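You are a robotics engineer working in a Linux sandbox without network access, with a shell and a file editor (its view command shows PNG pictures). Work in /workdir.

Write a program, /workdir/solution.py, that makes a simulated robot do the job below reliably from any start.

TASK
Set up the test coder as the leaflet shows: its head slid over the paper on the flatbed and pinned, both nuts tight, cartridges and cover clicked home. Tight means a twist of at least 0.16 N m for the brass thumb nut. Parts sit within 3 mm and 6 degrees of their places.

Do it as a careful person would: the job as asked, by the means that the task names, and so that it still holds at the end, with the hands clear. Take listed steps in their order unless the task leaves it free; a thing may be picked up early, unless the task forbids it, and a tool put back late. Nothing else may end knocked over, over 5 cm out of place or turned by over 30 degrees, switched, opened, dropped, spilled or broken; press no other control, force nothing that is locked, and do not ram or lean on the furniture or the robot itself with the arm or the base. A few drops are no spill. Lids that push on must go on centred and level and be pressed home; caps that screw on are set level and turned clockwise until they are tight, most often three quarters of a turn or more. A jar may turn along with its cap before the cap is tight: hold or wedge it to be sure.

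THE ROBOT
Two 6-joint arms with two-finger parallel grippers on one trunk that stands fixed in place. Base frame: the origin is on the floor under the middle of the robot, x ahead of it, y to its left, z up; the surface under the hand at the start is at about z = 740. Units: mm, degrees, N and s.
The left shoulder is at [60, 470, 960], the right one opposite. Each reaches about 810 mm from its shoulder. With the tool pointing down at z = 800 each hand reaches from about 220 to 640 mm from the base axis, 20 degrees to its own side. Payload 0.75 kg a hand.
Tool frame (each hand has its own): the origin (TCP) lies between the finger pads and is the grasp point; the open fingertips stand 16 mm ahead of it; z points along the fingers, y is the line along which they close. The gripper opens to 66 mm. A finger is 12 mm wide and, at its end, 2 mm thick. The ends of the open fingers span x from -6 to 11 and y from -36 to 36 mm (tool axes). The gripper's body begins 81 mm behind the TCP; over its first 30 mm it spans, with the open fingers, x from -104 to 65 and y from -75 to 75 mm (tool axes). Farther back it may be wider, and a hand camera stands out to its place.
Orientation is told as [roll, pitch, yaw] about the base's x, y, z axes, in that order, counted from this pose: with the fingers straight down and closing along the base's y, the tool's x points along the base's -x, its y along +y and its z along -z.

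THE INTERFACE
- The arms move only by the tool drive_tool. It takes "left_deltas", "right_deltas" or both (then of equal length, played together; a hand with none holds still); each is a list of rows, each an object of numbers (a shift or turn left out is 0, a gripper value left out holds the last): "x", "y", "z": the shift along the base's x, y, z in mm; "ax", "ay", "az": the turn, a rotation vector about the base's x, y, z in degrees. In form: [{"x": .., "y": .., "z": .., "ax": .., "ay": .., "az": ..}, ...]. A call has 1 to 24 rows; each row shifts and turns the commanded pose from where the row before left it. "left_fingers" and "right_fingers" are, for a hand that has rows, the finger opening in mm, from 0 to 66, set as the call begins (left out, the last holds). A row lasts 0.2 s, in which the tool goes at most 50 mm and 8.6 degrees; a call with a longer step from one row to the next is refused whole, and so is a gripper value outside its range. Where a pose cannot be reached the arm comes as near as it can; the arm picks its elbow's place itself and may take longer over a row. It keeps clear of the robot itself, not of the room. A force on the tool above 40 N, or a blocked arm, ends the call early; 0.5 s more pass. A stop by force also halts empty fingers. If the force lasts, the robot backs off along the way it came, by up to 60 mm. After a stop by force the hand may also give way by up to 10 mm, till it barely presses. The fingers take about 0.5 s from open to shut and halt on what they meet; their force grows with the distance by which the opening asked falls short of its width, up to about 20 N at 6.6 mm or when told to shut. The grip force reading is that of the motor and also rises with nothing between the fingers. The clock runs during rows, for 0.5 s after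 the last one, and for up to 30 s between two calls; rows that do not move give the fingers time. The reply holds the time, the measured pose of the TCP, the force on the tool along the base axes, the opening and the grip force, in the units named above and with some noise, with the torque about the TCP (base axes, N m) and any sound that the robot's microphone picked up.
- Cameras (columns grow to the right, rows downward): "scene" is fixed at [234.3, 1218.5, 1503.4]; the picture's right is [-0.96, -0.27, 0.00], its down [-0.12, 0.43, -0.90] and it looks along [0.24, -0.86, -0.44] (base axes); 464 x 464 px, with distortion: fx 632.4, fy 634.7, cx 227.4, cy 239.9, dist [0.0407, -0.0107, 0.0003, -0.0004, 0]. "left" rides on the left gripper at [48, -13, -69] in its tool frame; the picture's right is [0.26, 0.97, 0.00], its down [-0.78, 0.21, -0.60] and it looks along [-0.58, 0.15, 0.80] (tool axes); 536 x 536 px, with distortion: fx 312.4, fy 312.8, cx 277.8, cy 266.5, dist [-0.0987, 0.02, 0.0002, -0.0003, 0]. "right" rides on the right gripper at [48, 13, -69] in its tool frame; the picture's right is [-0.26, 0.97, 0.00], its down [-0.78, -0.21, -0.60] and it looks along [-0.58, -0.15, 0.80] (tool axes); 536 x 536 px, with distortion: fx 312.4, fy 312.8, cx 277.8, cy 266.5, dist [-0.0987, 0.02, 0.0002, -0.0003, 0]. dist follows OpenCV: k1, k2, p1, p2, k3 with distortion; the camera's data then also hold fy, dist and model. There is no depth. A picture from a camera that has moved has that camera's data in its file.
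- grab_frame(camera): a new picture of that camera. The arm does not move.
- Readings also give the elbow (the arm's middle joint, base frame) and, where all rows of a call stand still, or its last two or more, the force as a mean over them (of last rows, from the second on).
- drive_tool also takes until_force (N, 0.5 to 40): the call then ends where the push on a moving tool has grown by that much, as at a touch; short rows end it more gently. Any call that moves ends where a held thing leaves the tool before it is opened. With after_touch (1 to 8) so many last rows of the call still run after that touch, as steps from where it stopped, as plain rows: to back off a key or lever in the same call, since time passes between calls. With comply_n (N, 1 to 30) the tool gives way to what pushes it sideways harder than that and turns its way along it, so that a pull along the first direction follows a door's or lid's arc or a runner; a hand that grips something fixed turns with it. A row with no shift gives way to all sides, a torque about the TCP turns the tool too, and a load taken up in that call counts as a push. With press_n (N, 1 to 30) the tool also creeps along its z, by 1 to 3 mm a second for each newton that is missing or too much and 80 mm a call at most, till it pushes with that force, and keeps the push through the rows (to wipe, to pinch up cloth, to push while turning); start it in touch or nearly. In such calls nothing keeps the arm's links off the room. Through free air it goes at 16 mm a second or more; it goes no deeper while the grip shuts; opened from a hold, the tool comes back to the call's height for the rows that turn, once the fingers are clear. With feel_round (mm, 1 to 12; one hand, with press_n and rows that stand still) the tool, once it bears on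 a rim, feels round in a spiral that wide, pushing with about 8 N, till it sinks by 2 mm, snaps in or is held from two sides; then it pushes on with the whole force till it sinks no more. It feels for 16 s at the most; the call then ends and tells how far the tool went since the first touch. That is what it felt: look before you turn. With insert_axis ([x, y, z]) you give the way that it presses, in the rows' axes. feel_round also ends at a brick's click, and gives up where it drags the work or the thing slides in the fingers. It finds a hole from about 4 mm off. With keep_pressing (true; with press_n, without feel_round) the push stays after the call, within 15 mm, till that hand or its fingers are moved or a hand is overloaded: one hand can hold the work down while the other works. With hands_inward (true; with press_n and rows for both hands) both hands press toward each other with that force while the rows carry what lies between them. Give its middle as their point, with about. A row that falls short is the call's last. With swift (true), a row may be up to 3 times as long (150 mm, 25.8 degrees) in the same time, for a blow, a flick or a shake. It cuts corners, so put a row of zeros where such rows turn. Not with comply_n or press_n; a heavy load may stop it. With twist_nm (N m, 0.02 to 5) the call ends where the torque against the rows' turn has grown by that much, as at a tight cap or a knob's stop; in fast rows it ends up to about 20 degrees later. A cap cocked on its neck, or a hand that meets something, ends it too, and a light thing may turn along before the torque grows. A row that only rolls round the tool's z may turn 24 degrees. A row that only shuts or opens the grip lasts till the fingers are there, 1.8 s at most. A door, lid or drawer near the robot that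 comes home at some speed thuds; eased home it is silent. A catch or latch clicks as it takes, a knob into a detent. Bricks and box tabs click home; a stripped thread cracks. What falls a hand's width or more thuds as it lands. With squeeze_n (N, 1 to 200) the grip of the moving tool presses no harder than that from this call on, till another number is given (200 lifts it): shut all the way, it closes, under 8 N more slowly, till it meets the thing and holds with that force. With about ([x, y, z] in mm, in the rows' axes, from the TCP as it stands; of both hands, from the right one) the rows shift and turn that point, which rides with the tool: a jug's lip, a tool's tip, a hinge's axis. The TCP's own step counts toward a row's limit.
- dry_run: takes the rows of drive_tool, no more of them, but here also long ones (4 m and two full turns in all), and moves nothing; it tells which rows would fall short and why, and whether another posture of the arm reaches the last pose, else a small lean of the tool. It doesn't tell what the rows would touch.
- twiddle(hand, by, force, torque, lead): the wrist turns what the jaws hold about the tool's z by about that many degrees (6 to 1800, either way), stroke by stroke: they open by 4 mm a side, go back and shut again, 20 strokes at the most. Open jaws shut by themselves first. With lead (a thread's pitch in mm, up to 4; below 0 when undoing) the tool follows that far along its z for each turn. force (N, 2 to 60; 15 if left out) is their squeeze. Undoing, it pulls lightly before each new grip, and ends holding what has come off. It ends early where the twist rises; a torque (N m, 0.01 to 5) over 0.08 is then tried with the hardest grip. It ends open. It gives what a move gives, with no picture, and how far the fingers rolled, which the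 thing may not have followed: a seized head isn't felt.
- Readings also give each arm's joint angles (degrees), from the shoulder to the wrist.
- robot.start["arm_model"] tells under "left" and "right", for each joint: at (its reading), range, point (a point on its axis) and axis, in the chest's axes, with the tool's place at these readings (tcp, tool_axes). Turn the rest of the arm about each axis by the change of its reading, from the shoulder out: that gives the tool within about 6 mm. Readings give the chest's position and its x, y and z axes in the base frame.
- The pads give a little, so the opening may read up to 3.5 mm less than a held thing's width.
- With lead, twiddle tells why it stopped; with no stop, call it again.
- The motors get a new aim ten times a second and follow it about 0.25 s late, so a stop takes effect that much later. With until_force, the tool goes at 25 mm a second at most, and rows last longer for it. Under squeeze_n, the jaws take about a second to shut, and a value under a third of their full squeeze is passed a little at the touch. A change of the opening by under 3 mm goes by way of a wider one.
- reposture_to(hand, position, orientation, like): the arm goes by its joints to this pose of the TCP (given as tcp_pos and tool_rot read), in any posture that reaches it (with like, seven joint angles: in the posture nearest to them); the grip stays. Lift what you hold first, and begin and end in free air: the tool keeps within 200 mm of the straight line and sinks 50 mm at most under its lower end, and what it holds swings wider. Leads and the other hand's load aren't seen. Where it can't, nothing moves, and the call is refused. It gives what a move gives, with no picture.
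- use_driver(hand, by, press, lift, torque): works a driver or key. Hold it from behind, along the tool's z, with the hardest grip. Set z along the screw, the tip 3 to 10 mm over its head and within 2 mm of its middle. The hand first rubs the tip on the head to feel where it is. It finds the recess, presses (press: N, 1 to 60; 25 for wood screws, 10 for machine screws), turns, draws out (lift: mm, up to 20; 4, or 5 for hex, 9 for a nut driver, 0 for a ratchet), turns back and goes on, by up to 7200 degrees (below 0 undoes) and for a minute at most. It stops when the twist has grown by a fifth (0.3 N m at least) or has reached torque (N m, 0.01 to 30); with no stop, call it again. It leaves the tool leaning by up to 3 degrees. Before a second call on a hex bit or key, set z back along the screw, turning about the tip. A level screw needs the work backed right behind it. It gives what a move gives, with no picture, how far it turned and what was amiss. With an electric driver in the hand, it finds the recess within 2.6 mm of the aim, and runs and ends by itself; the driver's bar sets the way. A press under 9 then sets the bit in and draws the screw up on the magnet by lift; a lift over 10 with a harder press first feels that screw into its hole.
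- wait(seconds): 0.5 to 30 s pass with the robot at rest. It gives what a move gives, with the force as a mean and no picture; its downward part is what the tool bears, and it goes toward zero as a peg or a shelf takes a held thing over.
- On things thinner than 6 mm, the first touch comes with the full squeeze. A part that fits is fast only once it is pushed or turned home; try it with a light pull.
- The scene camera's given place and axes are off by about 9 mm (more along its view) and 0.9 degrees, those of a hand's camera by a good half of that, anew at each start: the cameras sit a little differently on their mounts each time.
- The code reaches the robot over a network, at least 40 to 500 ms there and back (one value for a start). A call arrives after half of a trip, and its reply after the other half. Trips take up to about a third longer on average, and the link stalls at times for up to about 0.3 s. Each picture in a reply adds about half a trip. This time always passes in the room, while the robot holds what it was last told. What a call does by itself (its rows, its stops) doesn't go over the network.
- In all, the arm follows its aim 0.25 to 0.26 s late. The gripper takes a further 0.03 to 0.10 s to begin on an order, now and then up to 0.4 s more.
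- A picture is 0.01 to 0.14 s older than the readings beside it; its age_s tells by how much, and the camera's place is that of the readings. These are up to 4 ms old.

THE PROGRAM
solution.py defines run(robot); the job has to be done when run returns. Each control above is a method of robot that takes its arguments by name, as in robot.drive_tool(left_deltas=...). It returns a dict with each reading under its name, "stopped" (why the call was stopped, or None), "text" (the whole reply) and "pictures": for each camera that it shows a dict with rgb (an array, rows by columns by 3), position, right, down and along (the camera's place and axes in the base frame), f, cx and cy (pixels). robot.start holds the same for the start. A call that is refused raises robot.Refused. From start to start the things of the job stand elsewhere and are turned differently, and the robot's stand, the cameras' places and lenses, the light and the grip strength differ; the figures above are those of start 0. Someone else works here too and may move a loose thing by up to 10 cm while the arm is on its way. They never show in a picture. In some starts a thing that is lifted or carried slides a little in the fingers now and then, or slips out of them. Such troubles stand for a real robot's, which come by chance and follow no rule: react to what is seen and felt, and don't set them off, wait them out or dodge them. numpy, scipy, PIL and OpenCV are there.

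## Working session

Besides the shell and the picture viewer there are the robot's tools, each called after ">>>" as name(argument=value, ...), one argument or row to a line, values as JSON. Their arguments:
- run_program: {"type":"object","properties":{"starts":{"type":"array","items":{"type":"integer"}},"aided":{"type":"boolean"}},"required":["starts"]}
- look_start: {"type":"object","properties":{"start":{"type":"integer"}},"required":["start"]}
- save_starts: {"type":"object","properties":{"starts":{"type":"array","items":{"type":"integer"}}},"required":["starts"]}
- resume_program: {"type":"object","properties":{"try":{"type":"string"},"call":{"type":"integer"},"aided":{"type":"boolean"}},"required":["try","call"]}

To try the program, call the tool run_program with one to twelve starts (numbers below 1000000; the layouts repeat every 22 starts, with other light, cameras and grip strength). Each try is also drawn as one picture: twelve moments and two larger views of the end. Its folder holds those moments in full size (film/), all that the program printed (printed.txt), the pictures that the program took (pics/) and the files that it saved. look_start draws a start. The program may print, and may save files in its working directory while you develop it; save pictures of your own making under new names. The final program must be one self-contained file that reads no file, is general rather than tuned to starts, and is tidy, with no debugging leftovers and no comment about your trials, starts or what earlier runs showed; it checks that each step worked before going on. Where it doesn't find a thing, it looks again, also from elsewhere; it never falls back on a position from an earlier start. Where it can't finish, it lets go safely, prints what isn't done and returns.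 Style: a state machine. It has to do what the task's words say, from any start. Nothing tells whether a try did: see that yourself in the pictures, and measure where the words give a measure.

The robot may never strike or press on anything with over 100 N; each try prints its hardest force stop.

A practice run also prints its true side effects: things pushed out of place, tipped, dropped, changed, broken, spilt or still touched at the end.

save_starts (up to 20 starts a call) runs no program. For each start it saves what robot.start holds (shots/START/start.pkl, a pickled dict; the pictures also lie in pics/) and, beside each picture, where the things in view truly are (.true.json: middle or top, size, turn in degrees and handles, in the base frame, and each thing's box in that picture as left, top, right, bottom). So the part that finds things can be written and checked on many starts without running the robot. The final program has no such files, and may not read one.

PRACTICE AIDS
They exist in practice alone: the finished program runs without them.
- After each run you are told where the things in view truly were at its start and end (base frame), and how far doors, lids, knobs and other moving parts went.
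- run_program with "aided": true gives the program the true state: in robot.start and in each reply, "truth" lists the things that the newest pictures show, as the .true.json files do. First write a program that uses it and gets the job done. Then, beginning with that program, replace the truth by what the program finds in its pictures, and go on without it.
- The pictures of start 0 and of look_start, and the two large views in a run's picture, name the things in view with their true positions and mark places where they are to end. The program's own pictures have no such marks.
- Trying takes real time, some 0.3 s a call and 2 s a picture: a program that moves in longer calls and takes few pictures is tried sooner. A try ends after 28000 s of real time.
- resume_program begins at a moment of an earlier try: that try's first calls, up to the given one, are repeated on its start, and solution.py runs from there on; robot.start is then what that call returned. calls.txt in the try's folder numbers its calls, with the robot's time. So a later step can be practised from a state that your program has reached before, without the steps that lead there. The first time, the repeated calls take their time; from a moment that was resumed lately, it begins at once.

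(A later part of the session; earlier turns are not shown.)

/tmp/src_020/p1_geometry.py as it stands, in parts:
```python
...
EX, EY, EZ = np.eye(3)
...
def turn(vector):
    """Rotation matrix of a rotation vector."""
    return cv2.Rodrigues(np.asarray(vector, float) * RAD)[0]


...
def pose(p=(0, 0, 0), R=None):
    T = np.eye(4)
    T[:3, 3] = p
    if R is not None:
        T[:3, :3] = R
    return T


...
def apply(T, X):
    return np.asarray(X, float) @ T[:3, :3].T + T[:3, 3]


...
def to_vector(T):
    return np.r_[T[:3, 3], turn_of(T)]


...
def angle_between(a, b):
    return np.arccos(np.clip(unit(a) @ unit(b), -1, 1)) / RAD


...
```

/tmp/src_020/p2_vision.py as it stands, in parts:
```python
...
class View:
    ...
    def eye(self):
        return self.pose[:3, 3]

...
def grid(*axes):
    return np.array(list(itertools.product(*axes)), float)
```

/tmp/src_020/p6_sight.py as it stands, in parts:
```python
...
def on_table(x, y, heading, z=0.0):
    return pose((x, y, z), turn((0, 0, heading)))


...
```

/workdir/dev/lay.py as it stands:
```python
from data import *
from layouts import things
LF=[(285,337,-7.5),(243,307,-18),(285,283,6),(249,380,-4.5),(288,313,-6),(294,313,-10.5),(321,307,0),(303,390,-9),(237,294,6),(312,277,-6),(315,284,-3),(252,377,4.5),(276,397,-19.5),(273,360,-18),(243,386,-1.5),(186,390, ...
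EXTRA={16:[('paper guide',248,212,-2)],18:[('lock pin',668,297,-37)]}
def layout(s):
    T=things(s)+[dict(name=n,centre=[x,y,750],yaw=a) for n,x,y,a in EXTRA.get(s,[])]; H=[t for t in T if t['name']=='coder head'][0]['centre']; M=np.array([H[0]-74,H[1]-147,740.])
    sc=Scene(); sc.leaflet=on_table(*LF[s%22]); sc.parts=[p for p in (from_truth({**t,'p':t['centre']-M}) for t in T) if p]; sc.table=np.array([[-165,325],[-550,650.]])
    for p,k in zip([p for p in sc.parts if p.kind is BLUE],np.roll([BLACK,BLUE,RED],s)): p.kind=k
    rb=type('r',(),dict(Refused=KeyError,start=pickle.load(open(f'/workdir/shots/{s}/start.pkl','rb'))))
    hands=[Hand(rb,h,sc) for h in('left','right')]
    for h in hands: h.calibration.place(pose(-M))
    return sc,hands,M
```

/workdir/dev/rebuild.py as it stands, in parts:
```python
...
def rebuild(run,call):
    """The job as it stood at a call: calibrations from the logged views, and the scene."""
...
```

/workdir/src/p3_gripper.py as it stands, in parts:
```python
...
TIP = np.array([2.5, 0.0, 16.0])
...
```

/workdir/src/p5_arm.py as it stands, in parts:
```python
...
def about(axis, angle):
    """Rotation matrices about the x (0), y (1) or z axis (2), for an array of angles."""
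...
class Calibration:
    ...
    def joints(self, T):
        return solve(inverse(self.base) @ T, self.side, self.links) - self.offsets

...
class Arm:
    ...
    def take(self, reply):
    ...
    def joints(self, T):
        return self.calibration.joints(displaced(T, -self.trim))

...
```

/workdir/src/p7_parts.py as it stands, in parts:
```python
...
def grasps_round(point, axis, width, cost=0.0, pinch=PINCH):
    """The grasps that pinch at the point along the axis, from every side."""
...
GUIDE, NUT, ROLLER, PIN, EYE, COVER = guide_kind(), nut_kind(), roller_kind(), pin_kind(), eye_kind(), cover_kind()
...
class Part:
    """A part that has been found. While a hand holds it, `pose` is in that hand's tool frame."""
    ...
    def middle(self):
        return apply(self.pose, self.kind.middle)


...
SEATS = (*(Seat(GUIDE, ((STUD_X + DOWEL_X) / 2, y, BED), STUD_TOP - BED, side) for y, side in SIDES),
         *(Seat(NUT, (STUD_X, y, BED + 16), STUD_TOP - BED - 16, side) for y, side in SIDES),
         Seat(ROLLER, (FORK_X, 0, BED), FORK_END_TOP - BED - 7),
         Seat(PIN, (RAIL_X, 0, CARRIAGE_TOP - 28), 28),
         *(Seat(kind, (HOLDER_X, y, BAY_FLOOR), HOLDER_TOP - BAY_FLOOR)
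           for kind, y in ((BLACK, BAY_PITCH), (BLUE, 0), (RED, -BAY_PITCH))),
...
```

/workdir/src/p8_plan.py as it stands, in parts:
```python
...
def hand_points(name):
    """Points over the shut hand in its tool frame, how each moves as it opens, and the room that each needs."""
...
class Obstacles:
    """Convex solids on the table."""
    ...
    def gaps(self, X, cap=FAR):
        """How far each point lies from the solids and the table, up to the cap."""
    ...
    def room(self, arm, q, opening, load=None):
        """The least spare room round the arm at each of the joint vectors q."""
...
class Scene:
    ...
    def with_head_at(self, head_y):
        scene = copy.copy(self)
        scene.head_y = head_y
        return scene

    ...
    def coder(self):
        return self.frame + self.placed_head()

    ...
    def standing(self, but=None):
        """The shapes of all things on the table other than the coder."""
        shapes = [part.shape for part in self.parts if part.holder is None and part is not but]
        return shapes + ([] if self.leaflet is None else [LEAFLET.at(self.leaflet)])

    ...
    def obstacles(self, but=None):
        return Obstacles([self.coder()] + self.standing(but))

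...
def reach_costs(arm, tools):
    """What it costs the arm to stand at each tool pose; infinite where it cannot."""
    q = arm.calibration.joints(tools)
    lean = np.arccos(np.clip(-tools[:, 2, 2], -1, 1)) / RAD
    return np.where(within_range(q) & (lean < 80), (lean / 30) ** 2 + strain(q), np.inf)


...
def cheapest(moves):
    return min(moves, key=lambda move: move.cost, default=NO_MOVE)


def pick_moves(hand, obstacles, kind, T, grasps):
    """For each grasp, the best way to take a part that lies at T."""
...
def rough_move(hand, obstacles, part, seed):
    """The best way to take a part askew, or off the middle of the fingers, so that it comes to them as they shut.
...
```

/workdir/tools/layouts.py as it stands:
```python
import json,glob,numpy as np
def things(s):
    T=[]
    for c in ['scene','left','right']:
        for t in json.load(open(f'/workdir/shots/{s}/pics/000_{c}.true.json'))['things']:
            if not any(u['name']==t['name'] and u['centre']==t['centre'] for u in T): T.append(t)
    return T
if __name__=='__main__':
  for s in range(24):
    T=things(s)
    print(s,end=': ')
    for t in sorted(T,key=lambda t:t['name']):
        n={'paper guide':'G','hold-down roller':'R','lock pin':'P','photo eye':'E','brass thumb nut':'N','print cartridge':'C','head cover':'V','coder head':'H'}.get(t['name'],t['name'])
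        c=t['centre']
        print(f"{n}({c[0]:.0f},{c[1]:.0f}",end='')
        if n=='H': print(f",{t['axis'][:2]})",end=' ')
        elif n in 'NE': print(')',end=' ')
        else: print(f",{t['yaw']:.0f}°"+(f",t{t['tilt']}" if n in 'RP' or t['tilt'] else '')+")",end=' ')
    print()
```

```bash
cd /workdir; cat src/p10_hand.py
```

```text
from p9_find import *  # local
# ---------------------------------------------------------------------------------------------
# A hand: an arm that looks with its camera and finds its way round things.
# ---------------------------------------------------------------------------------------------

PARKED = np.array([0, -15, 100, 0, 95, 0.0])
TRAVEL_ROOM, TRAVEL_HEIGHT = 20.0, 90.0
SLIDING, PIVOTING = (0.8, 0.3, 0.8, 0.15, 0.15, 0.15), (2.0, 0.3, 2.0, 0.3, 3.0, 0.3)
ASKEW = (2.5, 1.0, 2.5, 4, 4, 4)


class Trouble(Exception):
    """A step did not work out; the state machine decides what to do about it."""


class Hand(Arm):
    def __init__(self, robot, name, scene):
        super().__init__(robot, name)
        self.scene = scene
        self.other = None
        self.part, self.grip, self.held_share = None, None, 0.0
        self.is_parked = False
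        self.table_tone = np.zeros(3)
        self.last_view = None

    @property
    def is_calibrated(self):
        return len(self.calibration.sightings) >= 4

    def view_of(self, picture):
        view = View(picture)
        self.q = solve(view.told @ inverse(MOUNTS[self.name]), self.side)
        view.q, view.opening, view.table_tone = self.q, self.opening, self.table_tone
        self.mask_fingers(view)
        view.pose = self.tool @ self.calibration.mount
        self.last_view = view
        return view

    def mask_fingers(self, view):
        view.blind = grow(view.seen_from(self.calibration.mount).outline_mask(finger_solids(view.opening)), 4)

    def snap(self):
        return self.view_of(self.robot.grab_frame(camera=self.name)["pictures"][self.name])

    def find_own_mount(self, views):
        mount, share = find_mount(views, MOUNTS[self.name])
        if share > 0.4:
            self.calibration.place(mount=mount)
            for view in views:
                self.mask_fingers(view)

    def find_coder(self, view):
        """Finds the coder with no earlier knowledge of its place."""
        view.pose = view.told
        fits = [fit_coder(view, self.scene.coder(), guess, search=True) for guess in flatbed_guesses(view)]
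        fit = max(fits, key=lambda each: each.share * min(each.expected, 200))
        if fit.share < 0.55 or fit.expected < 150:
            return False
        view.pose = inverse(fit.pose) @ view.told
        level = spin(turn_of(inverse(fit.pose))[2])
        self.calibration.place(shifted(level, (view.eye - apply(level, view.told[:3, 3])) * (1, 1, 0) - TABLE_HEIGHT * EZ))
        self.calibration.learn(self.q, view.pose, 4 * fit.covariance)
        return True

    def screens(self, but=None):
        """The solids, other than the coder, that may hide something from this hand's camera."""
        return self.scene.solids(but) + ([] if self.part is None else self.part.shape.at(self.tool).solids)

    def orient(self, view, free=True, with_head=True):
        """Corrects the view's pose, and the hand's, by the coder's edges in it."""
        coder = self.scene.coder() if with_head else self.scene.frame
        others = self.screens() + ([] if with_head else self.scene.placed_head().solids)
        fit = fit_coder(view, coder, np.eye(4), others, search=not self.is_calibrated)
        if fit.share < 0.5 and fit.expected > 100 and self.is_calibrated:
            fit = fit_coder(view, coder, np.eye(4), others, search=True)
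        view.share, view.expected = fit.share, fit.expected  # dev
        if fit.share < 0.5 or fit.share * fit.expected < 40:
            say('   orient failed %.2f %.0f' % (fit.share, fit.expected))  # dev
            return False
        measured, doubt = inverse(fit.pose) @ view.pose, 4 * fit.covariance
        before = self.tool  # dev
        if free:
            self.calibration.learn(self.q, measured, doubt)
        tool = self.calibration.tool(self.q)
        predicted, noise = tool @ self.calibration.mount, Calibration.READING_NOISE * (1 if free else 25)
        view.pose = displaced(predicted, noise @ np.linalg.solve(noise + doubt, difference(measured, predicted)))
        self.trim = difference(view.pose @ inverse(self.calibration.mount), tool)
        say('   orient %.2f %.0f' % (fit.share, fit.expected), difference(self.tool, before))  # dev
        return True

    def fit_held(self, view):
        """Corrects where the held part lies, if it has moved. It can slide between the pads, or pivot."""
        part, pinch, views = self.part, pose(PINCH), [view.seen_from(self.calibration.mount)]
        slip = to_vector(inverse(pinch) @ part.pose @ self.grip.pose @ pinch) * (1, 0, 1, 0, 1, 0)

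        def fitted(x, z, pivot, spread):
            guess = pinch @ from_vector(slip + (x, 0, z, 0, pivot, 0)) @ inverse(self.grip.pose @ pinch)
            return fit_shape(views, part.kind.shape, guess, spread, (8, 5, 3, 2), pinch)

        best = fitted(0, 0, 0, SLIDING)
        view.held_fit = best.pose  # dev
        has_moved = self.held_share > 0 and (np.linalg.norm(apply(best.pose, part.kind.middle) - part.middle) > 1.2
                                             or best.share < self.held_share - 0.15)
        if has_moved or best.share < 0.45:
            slid = likeliest(fitted(x, z, 0, SLIDING) for x in (-4, 0, 4) for z in (-4, 0, 4, 8))
            best = slid if slid.evidence > best.evidence + 0.05 * best.expected + 1 else best
            pivoted = likeliest(fitted(0, z, pivot, PIVOTING) for pivot in (0, 7, -7, 15, -15, 28, -28) for z in (0, 5))
            if (pivoted.evidence > best.evidence + 0.1 * best.expected + 1
                    and np.linalg.norm(difference(pivoted.pose, best.pose)[3:]) > 3.5):
                best = pivoted
        elif self.held_share > 0:
            return
        view.held_fit = best.pose  # dev
        say('   held', 'MOVED' * bool(has_moved), '%.2f %.0f' % (best.share, best.expected), to_vector(inverse(pinch) @ view.held_fit @ self.grip.pose @ pinch), 'foot', view.held_fit[:3, 3] - part.pose[:3, 3])  # dev
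        if best.share > 0.45:
            part.pose, self.held_share = best.pose, best.share

    def fit_held_askew(self, view):
        """Finds how far a roughly taken part has turned toward lying flat on the pads."""
        part, pinch, views = self.part, pose(PINCH), [view.seen_from(self.calibration.mount)]
        taken = inverse(self.grip.pose)
        axis = max((sign * taken[:3, :3] @ T[:3, :3] @ axis for T in part.kind.twins for _, axis, _, _ in part.kind.grips
                    for sign in (1, -1)), key=lambda each: each[1])
        guesses = [pinch @ spin(pivot, EY) @ pose(R=turn(share * turn_of(turn_onto(axis, EY)))) @ inverse(pinch) @ taken
                   for share in (0.6, 0, 1) for pivot in (0, 9, -9)]
        best = likeliest(fit_shape(views, part.kind.shape, guess, ASKEW, (12, 8, 5, 3, 2), pinch) for guess in guesses + [part.pose])
        part.pose = best.pose if best.share > 0.5 else guesses[0]
        view.held_fit = part.pose  # dev
        say('   askew %.2f %.0f' % (best.share, best.expected), to_vector(inverse(pinch) @ best.pose @ self.grip.pose @ pinch), 'flat would be', turn_of(turn_onto(axis, EY)))  # dev

    def look(self, free=True, with_head=True):
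        view = self.snap()
        if self.part is not None and free:
            (self.fit_held_askew if self.grip.is_rough else self.fit_held)(view)
        if self.calibration.sightings:
            self.orient(view, free, with_head)
        else:
            self.find_coder(view)
        return view

    def sees(self, view, part):
        """Tells whether the view shows a part about where it should be, and corrects its pose."""
        solids = in_the_way([view], part.middle, part.kind.radius, self.scene.coder().solids + self.screens(part))
        fit = fit_part([view], part.kind, part.pose, solids, (10, 6, 4, 3, 2))
        fit = fit if part.is_lodged else right_way_round([view], part.kind, fit, solids)
        say('   sees', part.kind.name, '%.2f %.2f %.0f' % (fit.likeness, fit.share, fit.expected), difference(fit.pose, part.pose))  # dev
        view.target = (part.kind.name, fit.pose)  # dev
        if fit.likeness > 0.5:
            part.pose = fit.pose
        return fit.likeness > 0.5

    def load(self):
        return None if self.part is None else apply(self.part.pose, self.part.kind.skin)

    def route(self, goal, opening):
        """The postures to swing through on a free way to the goal, or None."""
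        obstacles, load = self.scene.obstacles(), self.load()
        ends = np.array([self.q, goal])
        end_rooms = np.minimum(obstacles.room(self, ends, opening, load), TRAVEL_ROOM)
        end_places = self.calibration.tool(ends)[:, :3, 3]
        height = TRAVEL_HEIGHT + (0 if self.part is None else self.part.kind.radius)

        def is_free(a, b, widening):
            q = np.linspace(a, b, int(np.abs((b - a) * (1, 1, 1, 0.5, 0.5, 0.3)).max() / 2) + 2)
            places = self.calibration.tool(q)[:, :3, 3]
            off = np.linalg.norm(places[:, None] - end_places, axis=2)
            if (places[:, 2] < np.minimum(end_places[:, 2] - 10 + 3 * widening * off, height).min(1)).any():
                return False
            return (obstacles.room(self, q, opening, load) > np.minimum(end_rooms - 3 + widening * off, TRAVEL_ROOM).min(1)).all()

        def stops(q, widening):
            lifted = [q - (0, lift, 0, 0, 0, 0) for lift in (5, 12, 24)]
            lifted += list(self.calibration.joints(np.array([raised(self.calibration.tool(q), up) for up in (30, 65, 110)])))
            drawn_in = [q + (0, -lift, bend, 0, 0, 0) for lift, bend in ((14, 16), (30, 32))] + [np.r_[q[0], PARKED[1:]]]
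            return [q] + [p for p in lifted + drawn_in if np.isfinite(p).all() and p[4] < JOINT_HIGH[4] and is_free(q, p, widening)]

        def length(way):
            steps = np.abs(np.diff(way, axis=0))
            return steps.max(1).sum() + 0.1 * steps.sum()

        for widening in (0.15, 0.05):
            for way in sorted(([self.q, a, b, goal] for a, b in itertools.product(stops(self.q, widening), stops(goal, widening))),
                              key=length):
                if is_free(way[1], way[2], widening):
                    return [b for a, b in zip(way, way[1:]) if np.abs(b - a).max() > 1e-6]
        return None

    def travel(self, goal, opening=None):
        """Goes to a posture round whatever is in the way, with the other hand parked."""
        if not np.isfinite(goal).all():
            raise Trouble("out of the " + self.name + " hand's reach")
        self.other.park()
        self.is_parked = False
        self.trim = np.zeros(6)
        way = self.route(goal, max(self.opening, opening or 0)) if self.scene.is_found else [goal]
        if way is None:
            raise Trouble("no free way for the " + self.name + " hand")
        if way and not self.swing(way, 1.0 if self.part is None else 0.7, opening):
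            raise Trouble("the " + self.name + " hand was stopped on its way")

    def park(self):
        if not self.is_parked:
            was, self.other.is_parked = self.other.is_parked, True
            try:
                self.travel(PARKED)
            finally:
                self.other.is_parked = was
            self.is_parked = True

    def withdraw(self, distance=HOVER):
        """Goes up or back, whichever leaves more room."""
        ways = unit([EZ - back * self.tool[:3, 2] for back in (0, 0.4, 1, 2.5, 20)])
        tools = np.array([[shifted(self.tool, share * distance * way) for share in (0.25, 0.5, 0.75, 1)] for way in ways])
        q = self.joints_of(tools)
        reached = np.isfinite(q).all(2)
        room = np.full(reached.shape, -5.0)
        if reached.any():
            room[reached] = self.scene.obstacles().room(self, q[reached], self.opening, self.load())
        self.leave(distance * ways[np.argmax(np.minimum(room, 4).sum(1) - 0.2 * np.arange(len(ways)))])

    def leave(self, way):
        self.glide(shifted(self.tool, way), 10.0, free=False, rest=0)

    def joints_of(self, tools):
        return np.array([self.joints(T) for T in tools.reshape(-1, 4, 4)]).reshape(tools.shape[:-2] + (6,))

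    def outlooks(self, height):
        """Postures from which the camera looks down on this hand's part of the table."""
        placings = grid((280, 380, 480), np.arange(-100, 600, 130), np.arange(-90, 91, 45), (0, 22))
        q = solve(np.array([pose((x, -self.side * y, TABLE_HEIGHT + height), turn(heading * EZ) @ turn(tilt * EY) @ FINGERS_DOWN)
                            for x, y, heading, tilt in placings]), self.side)
        q = q[within_range(q)]
        q = q[strain(q) < 1]
        return q[self.scene.obstacles().room(self, q, OPEN) > TRAVEL_ROOM] if self.scene.is_found else q

    def sights(self, postures, points):
        """How well each of the points would show from each posture, from 0 to 1."""
        solids = self.scene.coder().solids + self.scene.solids()
        merits = np.zeros((len(postures), len(points)))
        for merit, camera in zip(merits, self.calibration.tool(postures) @ self.calibration.mount):
            view = self.last_view.seen_from(camera)
            index = np.flatnonzero(view.shows(view.project(points), 25))
            index = index[~hidden(view.eye, points[index], solids)]
            merit[index] = np.minimum(1, 420 / np.linalg.norm(points[index] - view.eye, axis=1)) ** 3
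        return merits

    def look_round(self, points, need, height=300):
        """Yields views from ever new postures, each showing most of what still needs to be seen."""
        postures = self.outlooks(height)
        marks = self.scene.coder().edges[::25, Shape.PLACE] + 3 * EZ
        merits = self.sights(postures, np.vstack([points, marks]))
        merits, anchors = merits[:, :len(points)], 0.15 + np.minimum(merits[:, len(points):].mean(1) / 0.35, 1)
        fresh = np.ones(len(postures))
        while fresh.any():
            gains = fresh * np.minimum(merits, need).sum(1) / (1 + np.abs(postures - self.q).max(1) / 200)
            k = np.argmax(gains * (1 if self.is_calibrated else anchors ** 2))
            if gains[k] < 0.004 * len(points) and self.is_calibrated:
                return
            fresh[k] = 0
            self.travel(postures[k], OPEN)
            view = self.look()
            need[:] = np.maximum(0, need - self.sights(self.q[None], points)[0])
            yield view
```

```bash
cd /workdir/tools; cat > t_rake.py <<'E'
import sys; sys.path.insert(0,'/workdir/dev')
from lay import *
sc,hands,M=layout(4)
p=min(sc.parts,key=lambda p:np.linalg.norm(p.middle[:2]-(191,119)))
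# state before the slide
sc.parts=[x for x in sc.parts if x.kind not in (GUIDE,NUT,ROLLER)]
for s in SEATS[:5]:
    x=Part(s.kind,s.pose); x.seat=s; sc.parts.append(x)
roller=x
print([(x.kind.name,x.middle) for x in sc.parts if x.seat is None])
if 'map' in sys.argv:
  s0=sc.with_head_at(0); ob=s0.obstacles(p)
  for y in range(119,240,15):
    row=[]
    for x in (171,191,211,231):
      for yaw in (172,130,80,40):
        T=on_table(x,y,yaw); row.append(cheapest(pick_moves(hands[0],ob,p.kind,T,p.kind.grasps)).cost)
    print(y,np.array(row).reshape(4,4).round(0).tolist(),flush=True)
  sys.exit()
G=[(yg,g) for yg in (34,40,45) for g in grasps_round(np.array((0,yg,10.)),EX,22) if -0.97<g.pose[2,2]<-0.3 and g.pose[1,2]<0]
for h in hands:
  picks=pick_moves(h,sc.obstacles(roller),ROLLER,roller.pose,[g for _,g in G])
  for (yg,g),m in zip(G,picks):
    if m.cost==np.inf: continue
    out=[]
    for hy in (145.3,40):
        ob=sc.with_head_at(hy).obstacles(roller)
        O=grid((-20,-10,0,10,20),(-20,-10,0,10,20),np.arange(0,360,10))
        R=about(0,O[:,0])@about(1,O[:,1])@about(2,O[:,2])@turn((90,0,0))
        tot=np.zeros(len(O)); rm=np.full(len(O),30.)
        for y in (90,125,160):
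            T=np.tile(np.eye(4),(len(O),1,1)); T[:,:3,:3]=R; T[:,:3,3]=np.array((191,y,5))-R@(0,-60.5,11)
            tools=T@g.pose; c=reach_costs(h,tools); tot=np.maximum(tot,c); ok=np.flatnonzero(np.isfinite(tot))
            if len(ok): rm[ok]=np.minimum(rm[ok],ob.room(h,h.calibration.joints(tools[ok]),22))
            if y==90: q0=h.calibration.joints(tools)
        sco=tot+8*np.exp(-np.maximum(rm,-20)/6); k=np.argmin(sco)
        out.append('head %3.0f cost %.1f room %.1f %s q %s'%(hy,tot[k],rm[k],O[k],q0[k].round(0)))
    print(h.name[0],yg,'alpha %.0f'%angle_between(g.pose[:3,2],-EY),'camside %+.0f'%np.sign(-g.pose[1,0]),'pick %.1f'%m.cost,'|',' | '.join(out),flush=True)
E
(timeout 500 python3 t_rake.py map > /tmp/map.txt 2>&1 &) ; timeout 500 python3 t_rake.py | cut -c1-250; sleep 20; cat /tmp/map.txt
```

```text
[('lock pin', array([ 192. , -264. ,    9.9])), ('photo eye', array([ 245. , -338. ,   24.5])), ('red cartridge', array([191., 119.,  30.])), ('black cartridge', array([-72., 345.,  30.])), ('blue cartridge', array([ 48., 428.,  30.])), ('cover', arr
[('lock pin', array([ 192. , -264. ,    9.9])), ('photo eye', array([ 245. , -338. ,   24.5])), ('red cartridge', array([191., 119.,  30.])), ('black cartridge', array([-72., 345.,  30.])), ('blue cartridge', array([ 48., 428.,  30.])), ('cover', array([ 92. , 301. ,  25.1]))]
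119 [[inf, inf, inf, inf], [inf, inf, inf, inf], [inf, inf, inf, inf], [inf, inf, inf, inf]]
134 [[inf, inf, inf, inf], [inf, inf, inf, inf], [inf, inf, inf, inf], [inf, inf, inf, inf]]
149 [[inf, inf, inf, inf], [inf, inf, inf, inf], [inf, inf, inf, inf], [inf, inf, inf, inf]]
164 [[inf, inf, inf, inf], [inf, inf, inf, inf], [inf, inf, inf, inf], [inf, inf, inf, inf]]
179 [[inf, inf, inf, inf], [inf, inf, inf, inf], [inf, inf, inf, inf], [inf, inf, inf, inf]]
194 [[inf, inf, inf, inf], [inf, inf, inf, inf], [inf, 6.0, inf, 7.0], [inf, inf, inf, inf]]
209 [[inf, inf, inf, inf], [inf, inf, inf, inf], [7.0, 6.0, inf, inf], [inf, inf, inf, inf]]
224 [[inf, inf, inf, inf], [6.0, 4.0, inf, inf], [inf, 5.0, inf, inf], [7.0, 4.0, inf, 4.0]]
239 [[inf, 5.0, inf, inf], [4.0, 2.0, 4.0, 3.0], [3.0, 2.0, 2.0, 2.0], [5.0, 2.0, 3.0, 2.0]]
```

```bash
cd /workdir/tools; python3 - <<'E'
s=open('t_rake.py').read()
s=s.replace("for yg in (34,40,45)","for yg in (20,30,43)").replace("    if m.cost==np.inf: continue\n","    if round(angle_between(g.pose[:3,2],-EY))%15: continue\n")
s=s.replace("if 'map' in sys.argv:","""if 'rough' in sys.argv:
  s0=sc.with_head_at(0); ob=s0.obstacles(p)
  for y in range(139,230,20):
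    row=[]
    for x in (181,201,221):
      for yaw in (172,110):
        p.pose=on_table(x,y,yaw); row.append(rough_move(hands[0],ob,p,0).cost)
    print(y,np.array(row).reshape(3,2).round(0).tolist(),flush=True)
  sys.exit()
if 'map' in sys.argv:""")
open('t_rake.py','w').write(s)
E
(timeout 560 python3 t_rake.py rough > /tmp/map.txt 2>&1 &) ; timeout 500 python3 t_rake.py | cut -c1-250 | tail -n +2; sleep 200; tail -n +2 /tmp/map.txt
```

```text
l 20 alpha 30 camside -1 pick inf | head 145 cost 3.6 room -6.3 [-10. -10. 250.] q [  43.   66.   33.  -18.   40. -145.] | head  40 cost 3.6 room -6.3 [-10. -10. 250.] q [  43.   66.   33.  -18.   40. -145.]
l 20 alpha 30 camside +1 pick inf | head 145 cost 3.1 room -6.6 [-10. -10. 240.] q [41. 65. 35. -9. 36. 18.] | head  40 cost 3.1 room -5.2 [-10. -10. 240.] q [41. 65. 35. -9. 36. 18.]
l 20 alpha 45 camside -1 pick inf | head 145 cost 4.7 room -6.0 [-10.   0. 230.] q [ 37.  63.  44.  21.  22. 164.] | head  40 cost 4.7 room -4.2 [-10.   0. 250.] q [  42.   65.   39.  -20.   29. -141.]
l 20 alpha 45 camside +1 pick inf | head 145 cost 4.4 room -5.9 [-10.   0. 250.] q [ 41.  66.  36. -19.  31.  38.] | head  40 cost 4.4 room -4.1 [-10.   0. 250.] q [ 41.  66.  36. -19.  31.  38.]
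l 20 alpha 60 camside -1 pick 2.8 | head 145 cost 5.3 room -8.8 [  0.   0. 210.] q [ 33.  68.  40.  58.  27. 111.] | head  40 cost 5.3 room -8.8 [  0.   0. 210.] q [ 33.  68.  40.  58.  27. 111.]
l 20 alpha 60 camside +1 pick inf | head 145 cost 6.8 room -6.3 [-20.  10. 220.] q [ 29.  68.  46.  95.  30. -85.] | head  40 cost 6.8 room -6.3 [-20.  10. 220.] q [ 29.  68.  46.  95.  30. -85.]
l 20 alpha 75 camside -1 pick 1.1 | head 145 cost 8.0 room -12.1 [ 10.   0. 240.] q [  45.   68.   47. -104.   17.  -78.] | head  40 cost 6.1 room -11.2 [-20.  10. 260.] q [  44.   66.   51. -103.   24.  -44.]
l 20 alpha 75 camside +1 pick 1.1 | head 145 cost 8.1 room -7.4 [  0.  10. 220.] q [ 34.  68.  44.  90.  17. -89.] | head  40 cost 8.1 room -7.3 [  0.  10. 220.] q [ 34.  68.  44.  90.  17. -89.]
l 30 alpha 30 camside -1 pick inf | head 145 cost 4.4 room -1.6 [-20.   0. 230.] q [ 33.  67.  33.  26.  41. 163.] | head  40 cost 2.9 room 0.8 [-10. -10. 250.] q [  43.   65.   35.  -18.   40. -145.]
l 30 alpha 30 camside +1 pick inf | head 145 cost 3.7 room -4.6 [-10. -10. 210.] q [ 36.  66.  32.  20.  42. -34.] | head  40 cost 2.8 room 1.9 [-10. -10. 240.] q [41. 64. 37. -9. 36. 18.]
l 30 alpha 45 camside -1 pick inf | head 145 cost 3.3 room -5.6 [-10.   0. 220.] q [ 34.  64.  42.  37.  29. 141.] | head  40 cost 4.5 room 2.5 [-10.   0. 250.] q [  41.   64.   39.  -20.   30. -142.]
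l 30 alpha 45 camside +1 pick inf | head 145 cost 4.2 room -5.9 [-10.   0. 250.] q [ 41.  65.  37. -19.  31.  37.] | head  40 cost 4.2 room -1.6 [-10.   0. 250.] q [ 41.  65.  37. -19.  31.  37.]
l 30 alpha 60 camside -1 pick inf | head 145 cost 5.2 room -6.8 [-20.  10. 270.] q [  43.   68.   34.  -39.   35. -104.] | head  40 cost 5.2 room -6.8 [-20.  10. 270.] q [  43.   68.   34.  -39.   35. -104.]
l 30 alpha 60 camside +1 pick inf | head 145 cost 6.2 room -5.8 [-20.  10. 220.] q [ 29.  67.  47.  93.  30. -84.] | head  40 cost 4.9 room -5.8 [-10.   0. 260.] q [ 46.  65.  45. -68.  29.  91.]
l 30 alpha 75 camside -1 pick inf | head 145 cost 6.9 room -12.4 [ 10.   0. 210.] q [35. 68. 41. 75. 22. 91.] | head  40 cost 7.9 room -11.5 [ 20. -10. 240.] q [  48.   69.   47. -112.   23.  -83.]
l 30 alpha 75 camside +1 pick inf | head 145 cost 8.8 room -5.8 [-10.  20. 230.] q [ 33.  68.  42.  79.  15. -63.] | head  40 cost 8.8 room -5.7 [-10.  20. 230.] q [ 33.  68.  42.  79.  15. -63.]
l 43 alpha 30 camside -1 pick inf | head 145 cost 3.7 room 6.1 [-20.   0. 230.] q [ 33.  64.  35.  27.  42. 163.] | head  40 cost 3.7 room 7.4 [-20.   0. 230.] q [ 33.  64.  35.  27.  42. 163.]
l 43 alpha 30 camside +1 pick inf | head 145 cost 4.3 room 5.6 [-20.   0. 250.] q [36. 66. 28.  8. 45. 17.] | head  40 cost 3.0 room 7.6 [-10. -10. 250.] q [ 42.  63.  34. -17.  41.  33.]
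l 43 alpha 45 camside -1 pick inf | head 145 cost 4.2 room 2.1 [-10.   0. 250.] q [  41.   62.   40.  -19.   31. -142.] | head  40 cost 4.2 room 9.9 [-10.   0. 250.] q [  41.   62.   40.  -19.   31. -142.]
l 43 alpha 45 camside +1 pick inf | head 145 cost 4.1 room -4.3 [-20.  10. 240.] q [32. 66. 34. 27. 34. -6.] | head  40 cost 4.0 room 3.7 [-10.   0. 250.] q [ 41.  63.  38. -18.  32.  36.]
l 43 alpha 60 camside -1 pick inf | head 145 cost 4.3 room -4.5 [-20.  10. 270.] q [  42.   66.   35.  -38.   35. -105.] | head  40 cost 5.5 room 1.0 [  0.   0. 250.] q [  46.   65.   41.  -55.   27. -115.]
l 43 alpha 60 camside +1 pick inf | head 145 cost 5.4 room -6.5 [-10.  10. 220.] q [ 31.  67.  38.  59.  28. -53.] | head  40 cost 5.0 room -1.0 [-10.   0. 260.] q [ 46.  63.  46. -67.  29.  90.]
l 43 alpha 75 camside -1 pick inf | head 145 cost 8.3 room -10.0 [-10.  20. 230.] q [ 33.  68.  42.  77.  15. 120.] | head  40 cost 6.8 room -5.7 [  0.  10. 250.] q [  44.   68.   39.  -66.   23. -102.]
l 43 alpha 75 camside +1 pick inf | head 145 cost 7.5 room -3.8 [-20.  20. 230.] q [ 30.  67.  49. 116.  22. -94.] | head  40 cost 7.5 room -1.2 [-20.  20. 230.] q [ 30.  67.  49. 116.  22. -94.]
r 20 alpha 30 camside -1 pick inf | head 145 cost 4.5 room -12.3 [ 20. -20. 340.] q [32. 55. 65. 75. 21. 79.] | head  40 cost 4.5 room -12.3 [ 20. -20. 340.] q [32. 55. 65. 75. 21. 79.]
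r 20 alpha 30 camside +1 pick inf | head 145 cost 4.5 room -11.6 [ 20. -20. 340.] q [ 32.  55.  64.  73.  21. -99.] | head  40 cost 4.5 room -11.6 [ 20. -20. 340.] q [ 32.  55.  64.  73.  21. -99.]
r 20 alpha 45 camside -1 pick inf | head 145 cost 6.8 room -11.3 [ 10. -20. 300.] q [  43.   56.   71. -132.   19.  -42.] | head  40 cost 6.2 room -12.6 [ 10. -20. 340.] q [32. 57. 65. 95. 23. 55.]
r 20 alpha 45 camside +1 pick inf | head 145 cost 7.2 room -10.0 [ 20. -20. 330.] q [  32.   57.   73.  136.   29. -152.] | head  40 cost 7.2 room -10.0 [ 20. -20. 330.] q [  32.   57.   73.  136.   29. -152.]
r 20 alpha 60 camside -1 pick 2.9 | head 145 cost inf room 30.0 [-20. -20.   0.] q [34. nan nan nan nan nan] | head  40 cost inf room 30.0 [-20. -20.   0.] q [34. nan nan nan nan nan]
r 20 alpha 60 camside +1 pick inf | head 145 cost 8.5 room -11.3 [ 10. -20. 330.] q [  33.   60.   71.  143.   35. -164.] | head  40 cost 8.5 room -11.3 [ 10. -20. 330.] q [  33.   60.   71.  143.   35. -164.]
r 20 alpha 75 camside -1 pick 1.1 | head 145 cost inf room 30.0 [-20. -20.   0.] q [30. nan nan nan nan nan] | head  40 cost inf room 30.0 [-20. -20.   0.] q [30. nan nan nan nan nan]
r 20 alpha 75 camside +1 pick 1.1 | head 145 cost inf room 30.0 [-20. -20.   0.] q [31. nan nan nan nan nan] | head  40 cost inf room 30.0 [-20. -20.   0.] q [31. nan nan nan nan nan]
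r 30 alpha 30 camside -1 pick inf | head 145 cost 4.7 room -8.7 [ 20. -10. 320.] q [ 32.  55.  59.  48.  22. 128.] | head  40 cost 4.7 room -8.7 [ 20. -10. 320.] q [ 32.  55.  59.  48.  22. 128.]
r 30 alpha 30 camside +1 pick inf | head 145 cost 4.8 room -3.4 [ 20. -10. 310.] q [ 34.  55.  60.  34.  18. -29.] | head  40 cost 4.8 room -6.3 [ 20. -10. 310.] q [ 34.  55.  60.  34.  18. -29.]
r 30 alpha 45 camside -1 pick inf | head 145 cost 6.6 room -9.2 [ 20.   0. 310.] q [ 32.  57.  61.  76.  17. 112.] | head  40 cost 6.6 room -9.2 [ 20.   0. 310.] q [ 32.  57.  61.  76.  17. 112.]
r 30 alpha 45 camside +1 pick inf | head 145 cost 6.3 room -9.5 [ 10. -20. 290.] q [  46.   56.   68. -109.   25.  125.] | head  40 cost 6.3 room -9.5 [ 10. -20. 290.] q [  46.   56.   68. -109.   25.  125.]
r 30 alpha 60 camside -1 pick inf | head 145 cost 8.9 room -11.0 [ 10. -10. 320.] q [ 34.  57.  70. 146.  25.  27.] | head  40 cost 8.9 room -11.0 [ 10. -10. 320.] q [ 34.  57.  70. 146.  25.  27.]
r 30 alpha 60 camside +1 pick inf | head 145 cost 7.9 room -11.1 [ 10. -10. 330.] q [  31.   59.   66.  121.   30. -136.] | head  40 cost 7.9 room -11.1 [ 10. -10. 330.] q [  31.   59.   66.  121.   30. -136.]
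r 30 alpha 75 camside -1 pick inf | head 145 cost inf room 30.0 [-20. -20.   0.] q [31. nan nan nan nan nan] | head  40 cost inf room 30.0 [-20. -20.   0.] q [31. nan nan nan nan nan]
r 30 alpha 75 camside +1 pick inf | head 145 cost inf room 30.0 [-20. -20.   0.] q [31. nan nan nan nan nan] | head  40 cost inf room 30.0 [-20. -20.   0.] q [31. nan nan nan nan nan]
r 43 alpha 30 camside -1 pick inf | head 145 cost 3.9 room -4.6 [ 20. -10. 290.] q [  38.   52.   61.   -7.   19. -150.] | head  40 cost 3.9 room -5.2 [ 20. -10. 290.] q [  38.   52.   61.   -7.   19. -150.]
r 43 alpha 30 camside +1 pick inf | head 145 cost 4.7 room -1.7 [ 20. -10. 290.] q [38. 52. 60. -6. 20. 29.] | head  40 cost 4.4 room -4.3 [ 20. -10. 300.] q [36. 52. 61. 13. 17.  0.]
r 43 alpha 45 camside -1 pick inf | head 145 cost 5.6 room -5.3 [ 20.   0. 310.] q [ 31.  55.  62.  74.  18. 114.] | head  40 cost 5.6 room -6.7 [ 20.   0. 310.] q [ 31.  55.  62.  74.  18. 114.]
r 43 alpha 45 camside +1 pick inf | head 145 cost 5.4 room -8.3 [ 20. -10. 280.] q [ 42.  52.  67. -84.  18. 115.] | head  40 cost 5.4 room -8.3 [ 20. -10. 280.] q [ 42.  52.  67. -84.  18. 115.]
r 43 alpha 60 camside -1 pick inf | head 145 cost 7.8 room -10.8 [  0. -10. 330.] q [34. 57. 62. 96. 20. 65.] | head  40 cost 7.8 room -10.8 [  0. -10. 330.] q [34. 57. 62. 96. 20. 65.]
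r 43 alpha 60 camside +1 pick inf | head 145 cost 6.6 room -7.5 [ 20.   0. 280.] q [  42.   55.   65. -100.   20.  132.] | head  40 cost 6.6 room -7.5 [ 20.   0. 280.] q [  42.   55.   65. -100.   20.  132.]
r 43 alpha 75 camside -1 pick inf | head 145 cost inf room 30.0 [-20. -20.   0.] q [31. nan nan nan nan nan] | head  40 cost inf room 30.0 [-20. -20.   0.] q [31. nan nan nan nan nan]
r 43 alpha 75 camside +1 pick inf | head 145 cost inf room 30.0 [-20. -20.   0.] q [32. nan nan nan nan nan] | head  40 cost inf room 30.0 [-20. -20.   0.] q [32. nan nan nan nan nan]
139 [[13.0, 14.0], [11.0, 15.0], [11.0, 11.0]]
159 [[8.0, 11.0], [7.0, 10.0], [8.0, 8.0]]
179 [[6.0, 7.0], [5.0, 6.0], [7.0, 6.0]]
199 [[3.0, 3.0], [3.0, 2.0], [3.0, 3.0]]
219 [[3.0, 1.0], [2.0, 1.0], [2.0, 2.0]]
```

```bash
cd /workdir/tools; cat > t_block.py <<'E'
import sys; sys.path.insert(0,'/workdir/dev')
from rebuild import *
run=sys.argv[1]; calls=[int(a) for a in sys.argv[3:]]
job,log,vs,M=rebuild(run,calls[0]); h=job.hands[sys.argv[2]=='right']; sc=job.scene
print('offsets',h.calibration.offsets,'links',h.calibration.links,'base',to_vector(h.calibration.base))
pts,spreads,needs=hand_points(h.name)
for c in calls:
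    r=log[c][2]
    if 'left_tcp_pos' not in r: continue
    h.take(r); P=pts+h.opening*spreads; X=apply(h.tool,P)
    out=[]
    for nm,ob in (('coder',Obstacles([sc.coder()])),('parts',Obstacles(sc.standing()))):
        g=ob.gaps(X); k=np.argmin(g); out.append('%s gap %.1f tool%s at %s'%(nm,g[k],P[k].round(0),X[k].round(0)))
    print(c,'q',h.q.round(1),'F',h.force,'tip',apply(h.tool,TIP).round(0),' | '.join(out))
E
timeout 200 python3 t_block.py 020_start4 left 437 438 439 440 441 449 450 451 452 453 461 462 463 464 465 | cut -c1-260
```

```text
offsets [-0.  -0.1 -0.3  1.8 -1.1  0.5] links [305.9 300.  199.8] base [-451.5   99.8 -739.8   -0.1    0.1    0.5]
437 q [  35.3   66.2   33.6   12.1   44.6 -157.1] F [-12.9   8.7   4.8] tip [183. 129.  70.] coder gap 0.3 tool[-26. -54. -79.] at [129. 220. 107.] | parts gap 20.5 tool[-2. 29. 16.] at [174. 104.  80.]
438 q [  35.3   66.1   33.9   11.5   44.1 -156.6] F [-15.   10.2  13.3] tip [184. 129.  69.] coder gap 0.4 tool[-26. -54. -79.] at [129. 220. 107.] | parts gap 20.3 tool[-2. 29. 16.] at [175. 104.  80.]
439 q [  35.1   66.6   33.    12.2   44.  -156.9] F [-10.1   6.9  13.7] tip [187. 129.  71.] coder gap 3.0 tool[-26. -54. -79.] at [132. 220. 107.] | parts gap 22.4 tool[-2. 29. 16.] at [178. 103.  82.]
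440 q [  35.1   66.9   32.7   12.    43.  -158.1] F [-1.5  1.5 13.2] tip [191. 128.  71.] coder gap 5.6 tool[ -26.  -54. -100.] at [126. 230. 122.] | parts gap 22.3 tool[-2. 29. 16.] at [181. 103.  82.]
441 q [  35.1   67.    32.5   12.1   43.6 -159.2] F [-5.9  3.2 13.9] tip [189. 128.  71.] coder gap 5.9 tool[ -26.  -54. -100.] at [127. 231. 122.] | parts gap 21.3 tool[-2. 29. 16.] at [179. 103.  81.]
449 q [  34.4   66.5   33.4   15.3   45.  -159.3] F [-13.7   9.6   5.8] tip [185. 131.  69.] coder gap 3.0 tool[-26. -54. -79.] at [132. 224. 105.] | parts gap 20.2 tool[-2. 28. 16.] at [176. 107.  80.]
450 q [  34.3   66.8   32.9   15.1   44.4 -158.7] F [-3.   3.  13.4] tip [188. 131.  70.] coder gap 5.4 tool[-26. -54. -79.] at [134. 224. 105.] | parts gap 21.8 tool[-2. 28. 16.] at [180. 107.  82.]
451 q [  34.2   67.2   32.2   15.    44.6 -158.6] F [-6.3  6.2 15.4] tip [190. 131.  70.] coder gap 6.5 tool[-26. -54. -79.] at [135. 224. 105.] | parts gap 21.7 tool[-2. 28. 16.] at [181. 107.  82.]
452 q [  34.2   67.9   31.    15.2   44.2 -159.8] F [-9.1  8.2 14.3] tip [193. 130.  71.] coder gap 5.7 tool[ -26.  -54. -100.] at [130. 234. 120.] | parts gap 22.3 tool[-2. 28. 16.] at [184. 106.  82.]
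453 q [  34.2   67.4   31.9   15.3   43.6 -160.7] F [12.3 -6.6 15.1] tip [193. 130.  71.] coder gap 6.3 tool[ -26.  -54. -100.] at [130. 234. 120.] | parts gap 22.2 tool[-2. 28. 16.] at [183. 106.  82.]
461 q [  34.9   68.    29.8   12.9   46.7 -155.2] F [-14.6   9.8   7.5] tip [187. 128.  71.] coder gap 2.4 tool[-26. -54. -79.] at [131. 219. 107.] | parts gap 21.1 tool[ -2. -26.  16.] at [186. 151.  56.]
462 q [  34.9   67.2   31.5   13.3   45.  -155.6] F [ 9.3 -6.7  7.2] tip [188. 128.  73.] coder gap 2.9 tool[-26. -54. -79.] at [132. 219. 108.] | parts gap 20.5 tool[ -2. -26.  16.] at [188. 150.  58.]
463 q [  34.8   67.8   30.5   13.1   44.8 -156.4] F [ 0.   1.6 15.9] tip [191. 128.  73.] coder gap 6.1 tool[-26. -54. -79.] at [135. 219. 107.] | parts gap 21.0 tool[ -2. -26.  16.] at [191. 150.  58.]
464 q [  34.7   68.3   29.8   12.8   44.6 -156.4] F [-5.7  4.4 14.9] tip [193. 128.  72.] coder gap 5.6 tool[ -26.  -54. -100.] at [128. 230. 122.] | parts gap 21.4 tool[ -2. -26.  16.] at [194. 150.  58.]
465 q [  34.7   68.3   29.8   13.3   44.8 -157.4] F [ 1.   0.8 12.7] tip [193. 128.  72.] coder gap 5.3 tool[ -26.  -54. -100.] at [129. 230. 122.] | parts gap 21.6 tool[ -2. -26.  16.] at [193. 150.  57.]
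```

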